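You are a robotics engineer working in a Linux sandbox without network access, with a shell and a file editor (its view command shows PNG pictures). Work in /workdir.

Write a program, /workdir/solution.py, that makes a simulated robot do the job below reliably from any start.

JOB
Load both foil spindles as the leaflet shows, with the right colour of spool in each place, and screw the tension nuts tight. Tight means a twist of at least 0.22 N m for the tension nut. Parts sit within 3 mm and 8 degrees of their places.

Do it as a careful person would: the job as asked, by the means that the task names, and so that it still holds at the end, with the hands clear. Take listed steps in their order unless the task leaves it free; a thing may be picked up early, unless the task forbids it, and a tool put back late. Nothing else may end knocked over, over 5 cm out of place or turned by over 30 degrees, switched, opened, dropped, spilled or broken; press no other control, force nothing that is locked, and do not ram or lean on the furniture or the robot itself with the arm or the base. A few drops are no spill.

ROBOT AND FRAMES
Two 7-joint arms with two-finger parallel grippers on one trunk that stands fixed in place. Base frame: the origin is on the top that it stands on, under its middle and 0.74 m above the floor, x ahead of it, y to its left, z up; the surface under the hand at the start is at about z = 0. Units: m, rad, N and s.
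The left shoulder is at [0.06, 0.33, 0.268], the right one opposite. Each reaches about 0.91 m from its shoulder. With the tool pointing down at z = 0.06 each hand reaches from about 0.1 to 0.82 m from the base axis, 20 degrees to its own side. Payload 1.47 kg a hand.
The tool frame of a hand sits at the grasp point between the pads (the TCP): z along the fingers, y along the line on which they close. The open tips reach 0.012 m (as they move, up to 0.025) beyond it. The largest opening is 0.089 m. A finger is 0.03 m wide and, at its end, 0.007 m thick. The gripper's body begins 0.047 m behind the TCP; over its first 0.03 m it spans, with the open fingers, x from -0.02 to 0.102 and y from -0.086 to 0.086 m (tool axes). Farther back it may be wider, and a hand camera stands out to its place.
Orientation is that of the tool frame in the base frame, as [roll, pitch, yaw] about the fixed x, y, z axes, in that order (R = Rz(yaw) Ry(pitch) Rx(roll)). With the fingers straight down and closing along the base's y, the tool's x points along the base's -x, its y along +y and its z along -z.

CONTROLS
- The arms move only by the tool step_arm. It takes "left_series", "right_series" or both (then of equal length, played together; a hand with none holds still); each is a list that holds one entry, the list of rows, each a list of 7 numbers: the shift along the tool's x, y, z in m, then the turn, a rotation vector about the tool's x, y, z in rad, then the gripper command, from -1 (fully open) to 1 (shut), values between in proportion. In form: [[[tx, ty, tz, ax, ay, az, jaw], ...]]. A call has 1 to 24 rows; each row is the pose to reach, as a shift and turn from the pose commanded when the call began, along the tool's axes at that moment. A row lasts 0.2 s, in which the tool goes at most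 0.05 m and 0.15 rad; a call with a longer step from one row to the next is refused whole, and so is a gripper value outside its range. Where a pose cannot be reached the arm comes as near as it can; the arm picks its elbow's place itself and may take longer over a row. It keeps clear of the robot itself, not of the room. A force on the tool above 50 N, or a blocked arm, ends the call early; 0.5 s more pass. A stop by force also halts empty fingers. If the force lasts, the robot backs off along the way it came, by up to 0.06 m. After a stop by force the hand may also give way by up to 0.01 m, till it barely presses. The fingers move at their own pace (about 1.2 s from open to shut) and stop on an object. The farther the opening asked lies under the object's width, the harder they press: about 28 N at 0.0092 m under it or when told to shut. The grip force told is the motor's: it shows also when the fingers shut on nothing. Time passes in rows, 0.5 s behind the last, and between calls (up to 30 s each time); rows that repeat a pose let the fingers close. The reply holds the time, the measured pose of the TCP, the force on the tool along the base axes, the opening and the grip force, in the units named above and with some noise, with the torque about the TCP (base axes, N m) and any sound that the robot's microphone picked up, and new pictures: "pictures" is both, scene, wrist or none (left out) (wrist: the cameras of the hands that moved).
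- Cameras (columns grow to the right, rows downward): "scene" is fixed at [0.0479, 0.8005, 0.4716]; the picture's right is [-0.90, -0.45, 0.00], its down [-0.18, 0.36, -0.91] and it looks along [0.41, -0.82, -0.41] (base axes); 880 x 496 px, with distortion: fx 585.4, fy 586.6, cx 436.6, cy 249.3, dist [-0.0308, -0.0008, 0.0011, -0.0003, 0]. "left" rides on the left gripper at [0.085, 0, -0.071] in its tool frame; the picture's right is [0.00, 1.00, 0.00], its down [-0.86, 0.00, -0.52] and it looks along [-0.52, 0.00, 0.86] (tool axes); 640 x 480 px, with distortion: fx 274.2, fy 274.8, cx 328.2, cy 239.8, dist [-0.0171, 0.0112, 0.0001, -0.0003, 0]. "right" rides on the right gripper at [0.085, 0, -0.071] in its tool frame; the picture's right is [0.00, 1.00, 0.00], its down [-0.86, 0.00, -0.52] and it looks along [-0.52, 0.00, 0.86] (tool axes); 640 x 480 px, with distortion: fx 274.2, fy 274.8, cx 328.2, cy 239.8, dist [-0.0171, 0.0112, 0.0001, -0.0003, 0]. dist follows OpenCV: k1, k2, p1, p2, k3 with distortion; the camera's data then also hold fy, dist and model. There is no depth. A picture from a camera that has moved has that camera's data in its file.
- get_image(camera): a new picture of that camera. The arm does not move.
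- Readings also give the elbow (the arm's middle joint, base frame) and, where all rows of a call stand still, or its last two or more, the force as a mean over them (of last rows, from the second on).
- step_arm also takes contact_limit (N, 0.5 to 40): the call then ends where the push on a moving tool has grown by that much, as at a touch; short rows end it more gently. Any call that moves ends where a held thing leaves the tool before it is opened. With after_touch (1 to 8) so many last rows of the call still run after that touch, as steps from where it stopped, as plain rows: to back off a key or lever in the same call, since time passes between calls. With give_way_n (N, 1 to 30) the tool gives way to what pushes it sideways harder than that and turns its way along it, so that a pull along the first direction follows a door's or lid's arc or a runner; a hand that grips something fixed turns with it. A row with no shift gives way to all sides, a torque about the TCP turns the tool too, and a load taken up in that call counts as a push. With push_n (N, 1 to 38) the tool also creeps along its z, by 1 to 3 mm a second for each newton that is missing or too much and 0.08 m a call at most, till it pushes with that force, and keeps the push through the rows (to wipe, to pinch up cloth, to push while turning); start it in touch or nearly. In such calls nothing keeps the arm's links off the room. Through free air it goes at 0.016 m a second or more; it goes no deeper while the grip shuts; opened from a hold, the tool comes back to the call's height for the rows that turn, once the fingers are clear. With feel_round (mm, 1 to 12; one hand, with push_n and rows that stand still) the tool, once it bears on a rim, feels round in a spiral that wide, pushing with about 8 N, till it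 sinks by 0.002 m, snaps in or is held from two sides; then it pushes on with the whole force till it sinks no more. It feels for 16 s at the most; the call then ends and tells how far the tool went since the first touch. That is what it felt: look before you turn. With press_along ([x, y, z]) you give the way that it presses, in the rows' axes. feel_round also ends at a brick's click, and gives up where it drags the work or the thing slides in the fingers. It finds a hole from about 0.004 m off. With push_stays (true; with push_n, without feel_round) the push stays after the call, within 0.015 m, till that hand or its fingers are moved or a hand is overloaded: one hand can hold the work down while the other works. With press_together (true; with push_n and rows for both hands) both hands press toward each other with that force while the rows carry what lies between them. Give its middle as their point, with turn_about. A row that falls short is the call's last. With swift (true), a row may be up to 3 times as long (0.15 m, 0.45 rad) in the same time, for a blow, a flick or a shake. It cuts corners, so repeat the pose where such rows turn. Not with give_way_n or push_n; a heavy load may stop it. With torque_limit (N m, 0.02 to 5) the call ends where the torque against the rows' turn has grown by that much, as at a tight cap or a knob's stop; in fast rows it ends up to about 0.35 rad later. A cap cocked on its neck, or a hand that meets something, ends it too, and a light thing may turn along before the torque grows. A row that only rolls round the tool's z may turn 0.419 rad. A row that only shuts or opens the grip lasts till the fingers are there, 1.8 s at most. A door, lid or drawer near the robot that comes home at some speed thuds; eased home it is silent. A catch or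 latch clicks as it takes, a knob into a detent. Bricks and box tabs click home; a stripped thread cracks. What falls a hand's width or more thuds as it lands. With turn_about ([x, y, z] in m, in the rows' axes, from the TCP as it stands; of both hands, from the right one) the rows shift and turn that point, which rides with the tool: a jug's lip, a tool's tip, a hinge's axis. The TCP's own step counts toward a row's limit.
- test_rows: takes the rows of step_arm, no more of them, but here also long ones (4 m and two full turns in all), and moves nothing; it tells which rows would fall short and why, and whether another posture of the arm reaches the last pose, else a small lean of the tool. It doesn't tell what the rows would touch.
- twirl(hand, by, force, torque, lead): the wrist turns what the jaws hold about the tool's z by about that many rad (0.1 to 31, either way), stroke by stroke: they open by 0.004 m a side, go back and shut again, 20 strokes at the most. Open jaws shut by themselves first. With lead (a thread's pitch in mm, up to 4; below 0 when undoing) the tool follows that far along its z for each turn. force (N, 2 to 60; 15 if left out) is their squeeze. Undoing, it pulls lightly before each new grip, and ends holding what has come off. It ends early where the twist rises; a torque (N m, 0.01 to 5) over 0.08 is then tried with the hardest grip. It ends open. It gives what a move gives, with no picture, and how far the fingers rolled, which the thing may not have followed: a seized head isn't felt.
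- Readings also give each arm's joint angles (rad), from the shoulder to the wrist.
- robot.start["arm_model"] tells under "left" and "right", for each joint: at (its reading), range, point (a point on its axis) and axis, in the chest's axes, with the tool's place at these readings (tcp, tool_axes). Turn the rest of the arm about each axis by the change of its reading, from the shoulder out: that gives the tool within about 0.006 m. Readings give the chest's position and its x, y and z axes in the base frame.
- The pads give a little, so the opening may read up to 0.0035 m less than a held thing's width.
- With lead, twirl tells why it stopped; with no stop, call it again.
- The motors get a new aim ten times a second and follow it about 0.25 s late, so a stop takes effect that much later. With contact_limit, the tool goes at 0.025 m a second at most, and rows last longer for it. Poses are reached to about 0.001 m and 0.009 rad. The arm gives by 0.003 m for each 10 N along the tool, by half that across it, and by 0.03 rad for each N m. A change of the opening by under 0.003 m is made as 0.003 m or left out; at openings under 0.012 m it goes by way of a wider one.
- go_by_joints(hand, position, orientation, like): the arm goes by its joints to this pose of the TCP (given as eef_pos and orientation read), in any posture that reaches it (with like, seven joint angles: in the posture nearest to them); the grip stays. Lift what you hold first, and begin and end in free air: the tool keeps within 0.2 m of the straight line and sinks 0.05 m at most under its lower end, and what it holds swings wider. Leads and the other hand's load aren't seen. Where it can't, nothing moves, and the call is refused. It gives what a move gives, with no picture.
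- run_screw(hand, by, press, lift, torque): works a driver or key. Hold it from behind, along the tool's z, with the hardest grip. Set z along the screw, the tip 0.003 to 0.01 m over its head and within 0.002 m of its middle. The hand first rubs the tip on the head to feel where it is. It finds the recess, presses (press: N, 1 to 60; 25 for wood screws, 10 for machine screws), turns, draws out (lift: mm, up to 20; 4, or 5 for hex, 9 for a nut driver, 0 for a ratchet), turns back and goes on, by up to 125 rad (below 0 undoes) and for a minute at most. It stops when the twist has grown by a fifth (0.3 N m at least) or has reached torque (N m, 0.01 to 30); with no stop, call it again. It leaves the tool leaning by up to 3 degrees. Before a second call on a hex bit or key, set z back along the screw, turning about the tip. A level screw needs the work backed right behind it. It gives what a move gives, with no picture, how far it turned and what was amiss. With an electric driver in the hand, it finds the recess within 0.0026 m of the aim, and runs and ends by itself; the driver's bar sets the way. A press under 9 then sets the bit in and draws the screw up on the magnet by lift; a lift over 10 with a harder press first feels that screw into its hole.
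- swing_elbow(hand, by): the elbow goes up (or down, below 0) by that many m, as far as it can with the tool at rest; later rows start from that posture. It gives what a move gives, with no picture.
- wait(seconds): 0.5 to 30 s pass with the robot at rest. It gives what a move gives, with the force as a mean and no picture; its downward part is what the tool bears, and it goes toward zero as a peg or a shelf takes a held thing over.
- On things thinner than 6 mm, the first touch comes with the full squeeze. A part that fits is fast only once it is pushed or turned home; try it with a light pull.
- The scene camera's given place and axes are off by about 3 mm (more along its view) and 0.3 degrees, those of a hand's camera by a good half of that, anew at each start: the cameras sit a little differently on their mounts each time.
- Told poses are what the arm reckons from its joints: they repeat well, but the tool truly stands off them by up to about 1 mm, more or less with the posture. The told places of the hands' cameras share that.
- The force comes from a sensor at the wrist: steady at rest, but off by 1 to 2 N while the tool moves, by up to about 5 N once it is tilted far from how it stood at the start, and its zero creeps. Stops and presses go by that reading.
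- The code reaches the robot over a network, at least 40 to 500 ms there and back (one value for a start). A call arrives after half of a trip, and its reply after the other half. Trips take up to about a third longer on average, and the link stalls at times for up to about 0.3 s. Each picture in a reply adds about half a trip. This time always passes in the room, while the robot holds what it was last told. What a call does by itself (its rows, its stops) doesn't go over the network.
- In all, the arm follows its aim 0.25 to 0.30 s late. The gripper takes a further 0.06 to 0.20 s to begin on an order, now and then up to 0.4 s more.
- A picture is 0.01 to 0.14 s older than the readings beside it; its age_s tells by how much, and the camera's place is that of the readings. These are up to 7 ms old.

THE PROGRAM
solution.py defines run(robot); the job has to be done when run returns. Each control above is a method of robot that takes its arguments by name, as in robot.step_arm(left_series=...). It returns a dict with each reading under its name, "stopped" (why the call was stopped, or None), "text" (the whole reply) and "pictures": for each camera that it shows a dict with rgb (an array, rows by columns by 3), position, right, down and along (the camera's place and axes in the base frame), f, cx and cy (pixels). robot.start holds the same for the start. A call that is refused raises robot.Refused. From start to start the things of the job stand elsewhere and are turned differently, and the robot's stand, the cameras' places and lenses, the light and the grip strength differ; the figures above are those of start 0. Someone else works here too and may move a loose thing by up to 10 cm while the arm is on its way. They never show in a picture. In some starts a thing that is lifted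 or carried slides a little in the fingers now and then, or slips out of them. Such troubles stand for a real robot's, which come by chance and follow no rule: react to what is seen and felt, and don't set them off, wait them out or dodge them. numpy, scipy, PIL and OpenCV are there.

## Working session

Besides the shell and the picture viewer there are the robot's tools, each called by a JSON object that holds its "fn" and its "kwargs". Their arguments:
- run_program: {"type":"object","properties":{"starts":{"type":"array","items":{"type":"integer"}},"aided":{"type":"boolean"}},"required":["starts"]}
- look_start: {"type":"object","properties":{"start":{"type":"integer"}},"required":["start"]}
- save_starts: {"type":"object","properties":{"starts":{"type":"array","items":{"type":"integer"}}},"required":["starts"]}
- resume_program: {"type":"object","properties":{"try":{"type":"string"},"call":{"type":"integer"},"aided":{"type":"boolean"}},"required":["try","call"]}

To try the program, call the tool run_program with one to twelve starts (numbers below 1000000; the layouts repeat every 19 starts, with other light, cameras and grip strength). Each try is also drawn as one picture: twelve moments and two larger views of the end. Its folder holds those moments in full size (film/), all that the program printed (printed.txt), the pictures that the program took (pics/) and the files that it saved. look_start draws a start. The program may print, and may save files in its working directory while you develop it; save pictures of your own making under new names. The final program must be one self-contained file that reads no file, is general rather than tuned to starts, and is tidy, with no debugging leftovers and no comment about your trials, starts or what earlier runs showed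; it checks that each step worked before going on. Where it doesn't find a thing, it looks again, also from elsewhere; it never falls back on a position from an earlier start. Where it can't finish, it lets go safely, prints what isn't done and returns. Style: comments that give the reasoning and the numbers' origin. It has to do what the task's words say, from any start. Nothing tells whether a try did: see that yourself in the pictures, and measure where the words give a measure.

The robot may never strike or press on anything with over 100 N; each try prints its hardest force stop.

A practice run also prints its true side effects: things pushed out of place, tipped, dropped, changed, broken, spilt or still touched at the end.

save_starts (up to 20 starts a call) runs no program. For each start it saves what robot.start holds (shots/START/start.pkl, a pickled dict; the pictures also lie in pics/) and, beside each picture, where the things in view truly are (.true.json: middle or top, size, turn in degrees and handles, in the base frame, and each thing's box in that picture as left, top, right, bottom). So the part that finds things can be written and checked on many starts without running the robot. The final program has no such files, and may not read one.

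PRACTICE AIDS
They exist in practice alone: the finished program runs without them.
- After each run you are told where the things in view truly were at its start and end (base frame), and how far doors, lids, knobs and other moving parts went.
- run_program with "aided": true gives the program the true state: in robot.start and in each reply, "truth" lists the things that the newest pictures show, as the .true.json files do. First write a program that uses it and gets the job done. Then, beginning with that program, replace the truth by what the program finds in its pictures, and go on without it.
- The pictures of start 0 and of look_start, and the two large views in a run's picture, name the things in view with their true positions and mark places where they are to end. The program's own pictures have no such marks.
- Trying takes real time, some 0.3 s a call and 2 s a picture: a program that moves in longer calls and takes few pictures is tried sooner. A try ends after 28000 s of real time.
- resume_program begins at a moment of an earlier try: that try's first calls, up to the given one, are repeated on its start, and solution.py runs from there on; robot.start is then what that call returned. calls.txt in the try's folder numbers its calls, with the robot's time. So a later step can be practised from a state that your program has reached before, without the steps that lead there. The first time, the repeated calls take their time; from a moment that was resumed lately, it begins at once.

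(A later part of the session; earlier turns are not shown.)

View /workdir/runs/018_start96/film.png

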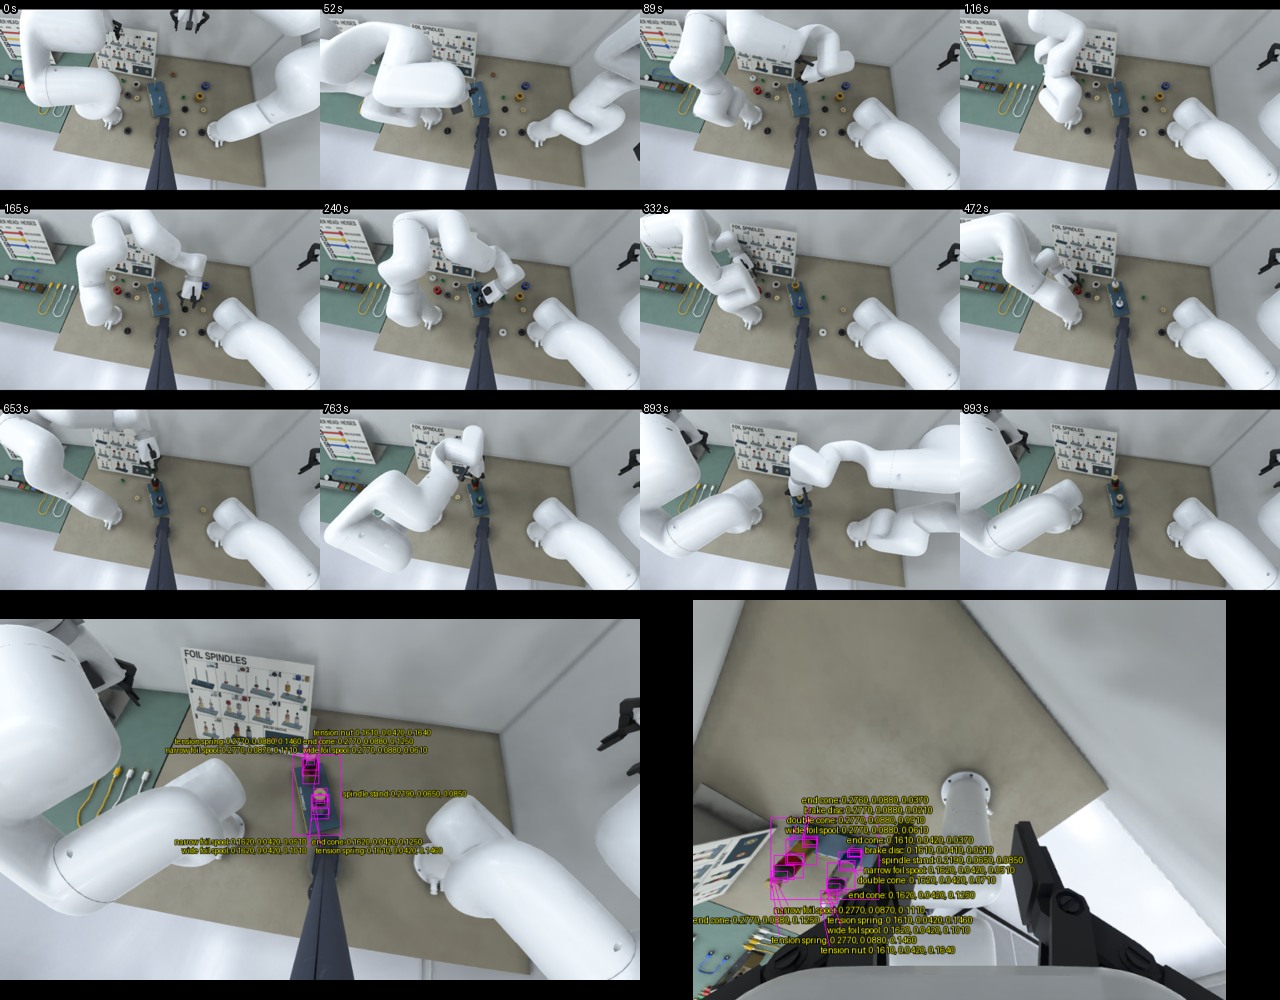

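```bash
cd /workdir && cat build.sh && wc -l src/* && cat src/10* src/20* src/30*
```

```text
#!/bin/bash
# build.sh [limit]: with a limit (sim seconds) the practice recorder is appended
cd /workdir; cat src/*.py > solution.py
if [ -n "$1" ]; then echo "_LIMIT=$1" >> solution.py; cat dev/rec.py >> solution.py; fi
python3 -c "exec(open('/workdir/solution.py').read())" && wc -l solution.py
  156 src/10_geometry.py
  200 src/20_things.py
  185 src/30_view.py
  236 src/35_find.py
  321 src/40_arm.py
  125 src/50_control.py
   71 src/55_holds.py
  595 src/60_job.py
 1889 total
from dataclasses import dataclass, replace
from functools import cached_property
from itertools import product
from operator import attrgetter

import cv2
import numpy as np
from scipy.spatial.transform import Rotation

MM = 0.001
UP = np.array([0.0, 0.0, 1.0])
HANDS = ("left", "right")
HEADINGS = np.radians(np.arange(0, 360, 15))


# --------------------------------------------------------------------------------------
# Geometry
# --------------------------------------------------------------------------------------

def norm(v):
    return np.sqrt(np.einsum("...i,...i", v, v))


def unit(v):
    v = np.asarray(v, float)
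    return v / np.maximum(norm(v), 1e-12)[..., None]


def level(heading):
    """The horizontal unit vector with this compass heading."""
    return np.array([np.cos(heading), np.sin(heading), 0.0])


def turn(rotvec):
    return Rotation.from_rotvec(rotvec).as_matrix()


def turn_vector(matrix):
    return Rotation.from_matrix(matrix).as_rotvec()


def turns_about(axis, angles):
    """Rotation matrices about one unit axis for a whole array of angles (Rodrigues)."""
    k = np.cross(np.eye(3), axis)
    angles = np.asarray(angles)[..., None, None]
    return np.eye(3) + np.sin(angles) * k + (1 - np.cos(angles)) * (k @ k)


def turn_onto(a, b):
    """The smallest rotation that takes direction a to direction b."""
    cross = np.cross(a, b)
    if norm(cross) < 1e-9:
        return np.eye(3) if a @ b > 0 else turn(np.pi * unit(np.cross(a, [0.6, 0.8, 0.0])))
    return turn(unit(cross) * np.arctan2(norm(cross), a @ b))


def wrap(angle):
    return (angle + np.pi) % (2 * np.pi) - np.pi


def upright(tilt):
    return abs(np.sin(tilt)) < 0.1


@dataclass
class Pose:
    """A frame: its origin p and the matrix R whose columns are its axes."""
    p: np.ndarray
    R: np.ndarray

    def out(self, local):
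        return np.asarray(local) @ self.R.T + self.p

    def into(self, points):
        return (np.asarray(points) - self.p) @ self.R

    def shifted(self, by):
        return Pose(self.p + by, self.R)

    def __matmul__(self, inner):
        return Pose(self.out(inner.p), self.R @ inner.R)

    def inverse(self):
        return Pose(-self.p @ self.R, self.R.T)

    def toward(self, other, share):
        swing = turn_vector(self.R.T @ other.R)
        return Pose(self.p + share * (other.p - self.p), self.R @ turn(share * swing))


def flat_pose(x, y, yaw, z=0.0):
    return Pose(np.array([x, y, z]), turns_about(UP, yaw))


def tool_axes(heading, lean):
    """Tool axes with the camera side facing `heading` and the fingers pointing `lean`
    away from straight down toward that same side, so that the camera is on top."""
    ahead = level(heading)
    x = np.cos(lean) * ahead + np.sin(lean) * UP
    z = np.sin(lean) * ahead - np.cos(lean) * UP
    return np.column_stack([x, np.cross(z, x), z])


@dataclass
class Box:
    pose: Pose
    half: tuple

    def distance(self, points):
        d = np.abs(self.pose.into(points)) - self.half
        return norm(np.maximum(d, 0)) + np.minimum(d.max(-1), 0)

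    def hides(self, eye, points):
        """Which of the points lie behind this box, seen from the eye (slab test)."""
        start = self.pose.into(eye)
        ray = self.pose.into(points) - start + 1e-12
        a, b = (self.half - start) / ray, (-start - self.half) / ray
        enter, leave = np.minimum(a, b).max(-1), np.maximum(a, b).min(-1)
        return np.maximum(enter, 0) < np.minimum(leave, 1)


class Walls(Box):
    """A box to stay inside of."""

    def distance(self, points):
        return -super().distance(points)


@dataclass
class Rod:
    """A flat-ended cylinder from a to b."""
    a: np.ndarray
    b: np.ndarray
    radius: float

    def distance(self, points):
        span = np.subtract(self.b, self.a)
        rel = points - np.add(self.a, self.b) / 2
        along = rel @ unit(span)
        side = np.sqrt(np.maximum(norm(rel) ** 2 - along ** 2, 0)) - self.radius
        end = np.abs(along) - norm(span) / 2
        inside = np.minimum(np.maximum(side, end), 0)
        return np.hypot(np.maximum(side, 0), np.maximum(end, 0)) + inside

    def hides(self, eye, points):
        """Which of the points lie behind this rod: the line of sight is tested where it
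        comes nearest to the axis between the two end planes."""
        span = np.subtract(self.b, self.a)
        start, ray, axis = eye - self.a, points - eye, unit(span)
        ends = (np.array([[0], [norm(span)]]) - start @ axis) / (ray @ axis + 1e-12)
        enter, leave = np.maximum(ends.min(0), 0), np.minimum(ends.max(0), 1)
        start, ray = np.cross(start, axis), np.cross(ray, axis)
        nearest = np.clip(-(ray @ start) / (norm(ray) ** 2 + 1e-12), enter, leave)
        return (enter < leave) & (norm(start + nearest[:, None] * ray) < self.radius)


# --------------------------------------------------------------------------------------
# The things of the job. Sizes are in mm, measured in close-up pictures.
# --------------------------------------------------------------------------------------

def lines(*pairs, spacing=2 * MM):
    """Edge samples along straight lines: rows of a point and the stretch it stands for."""
    samples = []
    for a, b in np.array(pairs, float):
        count = int(norm(b - a) / spacing) + 1
        along = a + (np.arange(count)[:, None] + 0.5) / count * (b - a)
        samples.append(np.c_[along, np.tile((b - a) / count, (count, 1))])
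    return np.concatenate(samples)


def lattice(x0, x1, y0, y1, pitch, z=0.0):
    x, y = np.mgrid[x0:x1 + 1e-9:pitch, y0:y1 + 1e-9:pitch]
    return np.stack([x, y, np.full_like(x, z)], -1)


def circle(radius, z):
    """Edge samples, about 2 mm apart, round the z axis."""
    count = int(np.pi * radius / MM) + 6
    a = np.arange(count) * 2 * np.pi / count
    return np.c_[radius * np.cos(a), radius * np.sin(a), np.full(count, z),
                 2 * np.pi * radius / count * np.c_[-np.sin(a), np.cos(a), 0 * a]]


class Kind:
    """A kind of part. All are turned shapes with a bore, given by the (radius, height)
    corners of their outer wall. Their own frame is in the middle, z along the bore."""

    def __init__(self, name, wall, bore, colours, mouth=None, core=None):
        self.name, self.bore, self.colours = name, bore * MM, colours
        self.radius, self.height = np.max(wall, 0) * MM
        self.wall = np.array(wall) * MM - [0, self.height / 2]
        self.two_way = np.allclose(self.wall, self.wall[::-1] * [1, -1])
        # The two ends of the widest stretch of wall: it is gripped, and it bears in a stack.
        self.rim = self.wall[self.wall[:, 0] > self.radius - MM, 1]
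        rings = [(r * MM, end * self.height / 2)
                 for r in (mouth or bore, core) if r for end in (-1, 1)]
        self.circles = np.concatenate([circle(r, z) for r, z in [*self.wall, *rings]])
        section = np.array([rings[-2], *self.wall, rings[-1]])
        self.skin = np.concatenate([circle(r, z)[:, :3] for r, z in (section[1:] + section[:-1]) / 2])

    def in_sight(self, eye, points):
        """Which points on the part are not hidden by the part itself."""
        steps = np.geomspace(0.5 * MM, 2 * self.radius, 12)[:, None, None]
        x, y, z = np.moveaxis(points + steps * unit(eye - points), -1, 0)
        r, outer = np.hypot(x, y), np.interp(z, self.wall[:, 1], self.wall[:, 0], 0, 0)
        return ~((r > self.bore + 0.1 * MM) & (r < outer - 0.1 * MM)).any(0)

    def edges(self, eye):
        """The rims and the two outlines of each wall that can be seen from the eye."""
        found = [self.circles]
        for (r0, z0), (r1, z1) in zip(self.wall, self.wall[1:]):
            if z1 > z0:
                graze = (r0 + (r1 - r0) * (eye[2] - z0) / (z1 - z0)) / max(norm(eye[:2]), MM)
                for side in (-1, 1) if abs(graze) < 1 else ():
                    out = level(np.arctan2(eye[1], eye[0]) + side * np.arccos(graze))
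                    found.append(lines((r0 * out + z0 * UP, r1 * out + z1 * UP)))
        found = np.concatenate(found)
        return found[self.in_sight(eye, found[:, :3])]

    def depth(self, tilt):
        """How far the part reaches below its middle when its axis is tilted from upright."""
        return (self.wall @ [abs(np.sin(tilt)), -np.cos(tilt)]).max()

    def rests(self):
        """The tilts at which it can lie: one for each side of its convex outline."""
        hull = cv2.convexHull(np.float32(np.r_[self.wall, self.wall * [-1, 1]] / MM))[:, 0]
        dr, dz = (np.roll(hull, -1, 0) - hull).T
        tilts = np.radians(np.unique(np.degrees(np.arctan2(np.abs(dz), dr)).round().astype(float)))
        return tilts[tilts < 1.6] if self.two_way else tilts


def spool(colour, height, looks):
    return Kind(f"{colour} spool", [(25, 0), (25, height)], 12.5, looks, core=15.5)


# Glossy parts also take on the paler colours listed after their own when they glare.
DISC = Kind("brake disc", [(19, 0), (19, 10)], 6.5, ("cork",))
CONE = Kind("end cone", [(21, 0), (20.7, 10), (12, 10), (10, 22)], 6.5, ("black", "grey"), mouth=7.2)
DOUBLE = Kind("double cone", [(10, 0), (12, 12), (21, 12), (21, 22), (12, 22), (10, 34)], 6.5,
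              ("white",), mouth=7.2)
GOLD, SILVER = spool("gold", 50, ("gold",)), spool("silver", 50, ("white", "grey"))
RED, BLUE = spool("red", 30, ("red",)), spool("blue", 30, ("blue",))
SPRING = Kind("tension spring", [(12, 0), (12, 20)], 6.5, ("green",))
NUT = Kind("tension nut", [(9, 0), (9, 6), (16.7, 6), (16.3, 16)], 4.2, ("brass", "white"), mouth=4.8)
KINDS = (DISC, CONE, DOUBLE, GOLD, SILVER, RED, BLUE, SPRING, NUT)


def attitude(heading, tilt):
    """Axes of a part whose own z is tilted from upright toward a heading."""
    return turns_about(UP, heading) @ turn([0, tilt, 0])


@dataclass(eq=False)
class Part:
    kind: Kind
    pose: Pose
    evidence: float = 0.0   # how much a picture showed of it (see Match)

    @property
    def tilt(self):
        return np.arccos(np.clip(self.pose.R[2, 2], -1, 1))

    @property
    def solid(self):
        return Rod(*self.pose.out(np.outer([-0.5, 0.5], self.kind.height * UP)), self.kind.radius)


class Stand:
    """The plate with its two spindles. Seen from the front, which is the edge with the
    yellow stripe, x points to the right."""
    HALF = np.array([0.120, 0.055])
    TOP, TIP = 0.016, 0.169     # heights of the plate and of the spindles' ends
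    SHAFT = 0.006               # a spindle's radius
    FEET = np.array([[-0.062, 0, 0], [0.062, 0, 0]])
    STRIPE = -0.051
    TEAL_MIDDLE, TEAL_LENGTH = TOP * UP, 0.24
    PATCHES = ((lattice(-0.11, 0.11, -0.03, 0.05, 0.02, TOP), ("teal",)),
               (lattice(-0.11, 0.11, STRIPE, STRIPE, 0.01, TOP), ("gold", "brass", "green")),
               (lattice(-0.035, 0.035, -0.042, -0.042, 0.002, TOP), ("white", "grey")),     # the label
               (lattice(-0.11, 0.11, -0.075, -0.075, 0.02), ("table",)),
               (lattice(-0.11, 0.11, 0.075, 0.075, 0.02), ("table",)))

    @classmethod
    def edges(cls, eye):
        """The plate's upper edges, and the lower ones on the sides that face the eye."""
        corners = np.c_[cls.HALF * [(-1, -1), (1, -1), (1, 1), (-1, 1)], np.full(4, cls.TOP)]
        pairs = []
        for a, b in zip(corners, np.roll(corners, -1, 0)):
            pairs.append((a, b))
            if np.cross(b - a, UP) @ (eye - a) > 0:
                pairs.append((a - cls.TOP * UP, b - cls.TOP * UP))
        pairs += [[(x, cls.STRIPE + y, cls.TOP) for x in (-0.116, 0.116)] for y in (-1.5 * MM, 1.5 * MM)]
        return lines(*pairs, spacing=4 * MM)


class Stud:
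    """The top of a spindle, with its frame on the tip. The polished metal mirrors what is
    around it, so only its flat end and its outline can be relied on."""
    RADIUS, LENGTH = 0.004, 0.020

    @classmethod
    def edges(cls, eye):
        across, shoulder = unit(np.cross(eye, UP)), circle(Stand.SHAFT, -cls.LENGTH)
        shoulder = shoulder[(shoulder[:, :2] @ eye[:2] < Stand.SHAFT ** 2)
                            & ~Rod(-cls.LENGTH * UP, 0 * UP, cls.RADIUS).hides(eye, shoulder[:, :3])]
        sides = [side * radius * across - np.outer(ends, UP) for side in (-1, 1) for radius, ends in (
            (cls.RADIUS, (0, 0.8 * cls.LENGTH)), (Stand.SHAFT, (cls.LENGTH, 2 * cls.LENGTH)))]
        return np.r_[circle(3.5 * MM, 0), circle(3.9 * MM, -0.4 * MM), shoulder, lines(*sides)]


class Leaflet:
    """The sloping board. Its frame is under the middle of its lower edge, x to the right."""
    SLOPE = turn([np.radians(55), 0, 0])
    HALF_WIDTH, LENGTH = 0.21, 0.325
    PANEL = np.array([(0.056, 0.013, 0), (0.195, 0.013, 0), (0.195, 0.076, 0), (0.056, 0.076, 0)]) @ SLOPE.T
    TEAL_MIDDLE, TEAL_LENGTH = PANEL.mean(0), 0.139
    PATCHES = ((lattice(0.065, 0.19, 0.021, 0.07, 0.012) @ SLOPE.T, ("teal",)),
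               (lattice(-0.2, 0.05, 0.008, 0.008, 0.01) @ SLOPE.T, ("white", "grey")),
               (lattice(-0.2, 0.2, 0.09, 0.3, 0.04) @ SLOPE.T, ("white", "grey")),
               (lattice(-0.2, 0.2, -0.015, -0.015, 0.02), ("table",)))

    @classmethod
    def edges(cls, eye):
        """The board's outline and the dark panel that shows the stand from above."""
        board = [(-1, 0, 0), (1, 0, 0), (1, 1, 0), (-1, 1, 0)] * np.r_[cls.HALF_WIDTH, cls.LENGTH, 0] @ cls.SLOPE.T
        return lines(*[(shape[k - 1], shape[k]) for shape in (board, cls.PANEL) for k in range(4)], spacing=6 * MM)

    @classmethod
    def solid(cls, pose):
        middle = pose @ Pose(cls.SLOPE @ [0, cls.LENGTH / 2, 0], cls.SLOPE)
        return Box(middle, (cls.HALF_WIDTH + 3 * MM, cls.LENGTH / 2 + 3 * MM, 4 * MM))


class Fingers:
    """The wide open fingers as the hand's own camera sees them, in the tool frame."""
    OUTLINE = np.array([[(14, 45, 11.1), (-14, 45, 11.1)], [(-15.3, 45, 9), (-15.3, 45, -22)],
                        [(14.7, 47.5, 11.6), (14.7, 51, 11.6)], [(14.7, 52.3, 9), (14.7, 52.3, -6)]]) * MM
    FACES = np.array([(15, y, z) for y in (-50, -48, 48, 50) for z in range(-28, 4)]) * MM

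    @classmethod
    def edges(cls, eye):
        return lines(*cls.OUTLINE, *cls.OUTLINE * [1, -1, 1], spacing=MM)

    @staticmethod
    def hiders(tool, opening):
        """Boxes for what the hand hides from its camera: pads, their backs, links, body."""
        half, tip = opening / 2 / MM, fingertip(opening) / MM
        boxes = [((0, 0, -80), (25, 58, 34))]
        for side in (-1, 1):
            boxes += [((0, side * (half + 4), tip - 20), (16, 4.5, 21)),
                      ((0, side * (half + 8), tip - 40), (16, 8, 25)),
                      ((0, side * (half + 14), tip - 60), (20, 14, 22))]
        return [Box(Pose(tool.out(np.multiply(middle, MM)), tool.R), np.multiply(half_size, MM))
                for middle, half_size in boxes]


# --------------------------------------------------------------------------------------
# Pictures: colours, edges, and fitting a known shape to them
# --------------------------------------------------------------------------------------

# Colours are judged against the table, which takes out each camera's cast and exposure.
# A tone is (brightness, red - green, green - blue) in log units; against true grey the
# beige table has this tint:
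TABLE_TINT = np.float32([0.05, 0.13])
TABLE_OVER_FINGERS = np.float32([1.03, 0.04, 0.11])     # its tone less that of the grey fingers
TONES = np.float32([[1 / 3, 1 / 3, 1 / 3], [1, -1, 0], [0, 1, -1]])

# Ranges of hue (degrees), saturation and brightness. Shade and glare keep the hue.
ANY = (-999, 999)
COLOURS = {
    "table": ((45, 95), (0.085, 0.21), (-0.75, 0.4)),
    "red": ((-45, 25), (0.40, 9), ANY),
    "cork": ((30, 56), (0.30, 0.65), (-0.95, 0.15)),
    "brass": ((58, 100), (0.21, 0.50), (-0.45, 9)),
    "gold": ((62, 100), (0.45, 9), ANY),
    "green": ((115, 170), (0.25, 9), ANY),
    "teal": ((180, 235), (0.10, 0.72), (-9, 0.1)),
    "blue": ((215, 290), (0.45, 9), ANY),
    "black": (ANY, (0, 0.16), (-9, -0.6)),
    "grey": (ANY, (0, 0.075), (-0.6, 0.05)),
    "white": (ANY, (0, 0.09), (0.05, 9)),
}


def pick_pixels(image, pixels, outside=0):
    """The image's values at a two-dimensional array of fractional pixel positions."""
    return cv2.remap(image, np.float32(pixels), None, cv2.INTER_LINEAR, borderValue=outside)


class View:
    """One picture from a hand's camera. `hiders` are solids that may stand in the way, and
    `table` is the tone that the table has for this camera."""

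    def __init__(self, picture, camera=None, hiders=(), table=None):
        self.rgb, self.hiders, self.table = np.float32(picture["rgb"]), list(hiders), table
        axes = np.transpose([picture[key] for key in ("right", "down", "along")])
        self.camera = camera or Pose(np.array(picture["position"]), turn(turn_vector(axes)))
        self.focus = np.array([picture["f"], picture.get("fy", picture["f"])])
        self.middle = np.array([picture["cx"], picture["cy"]]) - 0.5    # told from a pixel's corner
        self.dist = np.array(picture.get("dist", np.zeros(5)), float)
        self.size = np.array(self.rgb.shape[1::-1])
        self.masks, self.fields = {}, {}

    def project(self, points):
        q = self.camera.into(points)
        x, y = np.moveaxis(np.clip(q[..., :2] / np.maximum(q[..., 2:], 1e-6), -2, 2), -1, 0)
        k1, k2, p1, p2, k3 = self.dist
        r2 = x * x + y * y
        gain = 1 + r2 * (k1 + r2 * (k2 + r2 * k3)) * (r2 < 3) + 2 * (p1 * y + p2 * x)
        return np.stack([x * gain + p2 * r2, y * gain + p1 * r2], -1) * self.focus + self.middle

    def on_plane(self, pixels, z):
        """Where the lines of sight through these pixels meet the height z."""
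        flat = cv2.undistortPoints(((pixels - self.middle) / self.focus).reshape(-1, 1, 2),
                                   np.eye(3), self.dist)[:, 0]
        rays = np.c_[flat, np.ones(len(flat))] @ self.camera.R.T
        return self.camera.p + rays * (z - self.camera.p[2]) / np.minimum(rays[:, 2:], -1e-3)

    def shows(self, points, hiders=()):
        """Which of the points are in the picture and not behind anything known."""
        seen = (np.abs(self.project(points) - self.size / 2) < self.size / 2 - 3).all(-1)
        for solid in [*self.hiders, *hiders]:
            seen[seen] = ~solid.hides(self.camera.p, points[seen])
        return seen

    @cached_property
    def tones(self):
        return cv2.transform(np.log(cv2.GaussianBlur(self.rgb, (0, 0), 0.8) + 4), TONES)

    def common_tone(self, guess, within):
        """The middle tone of the pixels that come near to a guess, if there are many."""
        samples = self.tones[:-60:6, ::6].reshape(-1, 3)
        near = samples[norm((samples - guess) * [0.05, 1, 1]) < within]
        return np.median(near, 0) if len(near) > 200 else guess

    @cached_property
    def colour(self):
        """Hue, saturation and brightness of each pixel."""
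        tone = self.tones - np.float32(self.common_tone(self.table, 0.04) - np.r_[0, TABLE_TINT])
        saturation, hue = cv2.cartToPolar(tone[..., 1], tone[..., 2], angleInDegrees=True)
        return np.dstack([(hue + 50) % 360 - 50, saturation, tone[..., 0]])

    def mask(self, *colours):
        if colours not in self.masks:
            found = [cv2.inRange(self.colour, *np.transpose(COLOURS[name])) for name in colours]
            self.masks[colours] = np.float32(np.any(found, 0))
        return self.masks[colours]

    def share(self, points, *colours, hiders=()):
        """The share of those of the points in sight that have one of these colours."""
        points = points[self.shows(points, hiders)]
        return float(pick_pixels(self.mask(*colours), self.project(points)[None]).mean()) if len(points) else 0.0

    def edge_field(self, blur):
        """Per pixel, the direction of the edge through it as (cos, sin) of twice its
        normal's angle, so that the contrast's sign doesn't matter. The length is near 1
        on the crest of any edge that stands out of the grain, however faint."""
        if blur not in self.fields and blur:
            self.fields[blur] = cv2.GaussianBlur(self.edge_field(0), (0, 0), blur) * (1 + blur ** 2) ** 0.5
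        elif blur not in self.fields:
            # Adding 60 grey levels keeps the logarithm from blowing up the grain in the dark.
            tone = cv2.transform(np.log(cv2.GaussianBlur(self.rgb, (0, 0), 0.6) + 60), TONES)
            gx, gy = cv2.Scharr(tone, -1, 1, 0), cv2.Scharr(tone, -1, 0, 1)
            xx, xy, yy = (cv2.transform(a * b, np.ones((1, 3))) for a, b in ((gx, gx), (gx, gy), (gy, gy)))
            # Left out are grain, soft shadows (under 1.2 % a pixel; Scharr's gain is 32)
            # and the halos that a camera's sharpening draws beside strong edges.
            floor = 4 * float(np.median((xx + yy)[:280:4, ::4])) + (0.012 * 32) ** 2
            crest = sum(share * cv2.dilate(xx + yy, np.ones((n, n))) for n, share in ((3, 0.9), (7, 0.1)))
            self.fields[blur] = np.dstack([xx - yy, 2 * xy]) / (crest[..., None] + floor)
        return self.fields[blur]

    def trace(self, shape, pose, hiders):
        """A shape's edge samples in sight: the points, their normals in the picture and
        their lengths in pixels, and which share of the shape's edges that is."""
        edges = shape.edges(pose.into(self.camera.p))
        points, stretch = pose.out(edges[:, :3]), edges[:, 3:] @ pose.R.T
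        seen = self.shows(points, hiders)
        points, stretch = points[seen], stretch[seen]
        along = self.project(points + stretch / 2) - self.project(points - stretch / 2)
        return points, unit(along[:, ::-1] * [1, -1]), norm(along), seen.mean()


@dataclass
class Match:
    pose: Pose
    score: float = 0.0      # mean agreement of the edges in sight: 0 by chance, 1 at best
    seen: float = 0.0       # the share of the edges that is in sight
    length: float = 0.0     # and their length in pixels

    @property
    def evidence(self):
        """Pixels of edge that agree, beyond the 0.2 that a search finds anywhere."""
        return (self.score - 0.2) * self.length


def freedom(shifts=(), turns=()):
    """The ways in which a pose may be off, each as long as it may be off."""
    return np.array([[*v, 0, 0, 0] for v in shifts] + [[0, 0, 0, *v] for v in turns])


def on_table(shift, yaw=0.0):
    return freedom(shift * np.eye(3)[:2], [yaw * UP] if yaw else [])


def fit(view, shape, pose, ways, hiders=(), pull=0.03):
    """Move a shape along the given ways until its edges lie best on the picture's: first
    over a grid that covers all of them, then over ever finer ones. `pull` is the score
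    that going a whole way costs; it holds what the picture can't tell."""
    def grid(*halves):
        return np.stack(np.meshgrid(*[np.arange(-k, k + 1) for k in halves]), -1).reshape(-1, len(ways))

    guess, off = pose, np.zeros(len(ways))
    for stage in ((None,), (1.0, 0.5), (0.3, 0.1)):
        points, normals, lengths, seen = view.trace(shape, pose, hiders)
        if len(points) < 20:
            return Match(guess)
        pixels = view.project(points)
        motion = ways[:, None, :3] + np.cross(ways[:, None, 3:], points - pose.p)
        flow = (view.project(points + 0.01 * motion) - pixels) / 0.01
        across = np.einsum("wni,ni->wn", flow, normals)
        weights = np.c_[normals[:, 0] ** 2 - normals[:, 1] ** 2, 2 * normals.prod(1)]
        weights = np.float32(weights * lengths[:, None] / lengths.sum()).ravel()
        # Combine the ways so that each moves the edges on its own, by `reach` pixels.
        reach, combined = np.linalg.eigh(across @ across.T / len(points))
        reach, step = np.sqrt(reach + 1), np.zeros(len(ways))
        for pitch in stage:
            if pitch is None:
                pitch = max(1.0, 2 * (reach.prod() / 1500) ** (1 / len(ways)))
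                trials, blur = grid(*np.ceil(reach / pitch)), round(pitch)
            else:
                trials, blur = grid(*[2 if len(ways) < 5 else 1] * len(ways)), 0
            trials = step + (pitch * trials / reach) @ combined.T
            moved = pixels + (trials @ flow.reshape(len(ways), -1)).reshape(len(trials), -1, 2)
            scores = pick_pixels(view.edge_field(blur), moved).reshape(len(trials), -1) @ weights
            best = np.argmax(scores - pull * norm(off + trials) ** 2)
            step = trials[best]
        off = off + step
        pose = Pose(guess.p + off @ ways[:, :3], turn(off @ ways[:, 3:]) @ guess.R)
    return Match(pose, float(scores[best]), seen, lengths.sum())
```

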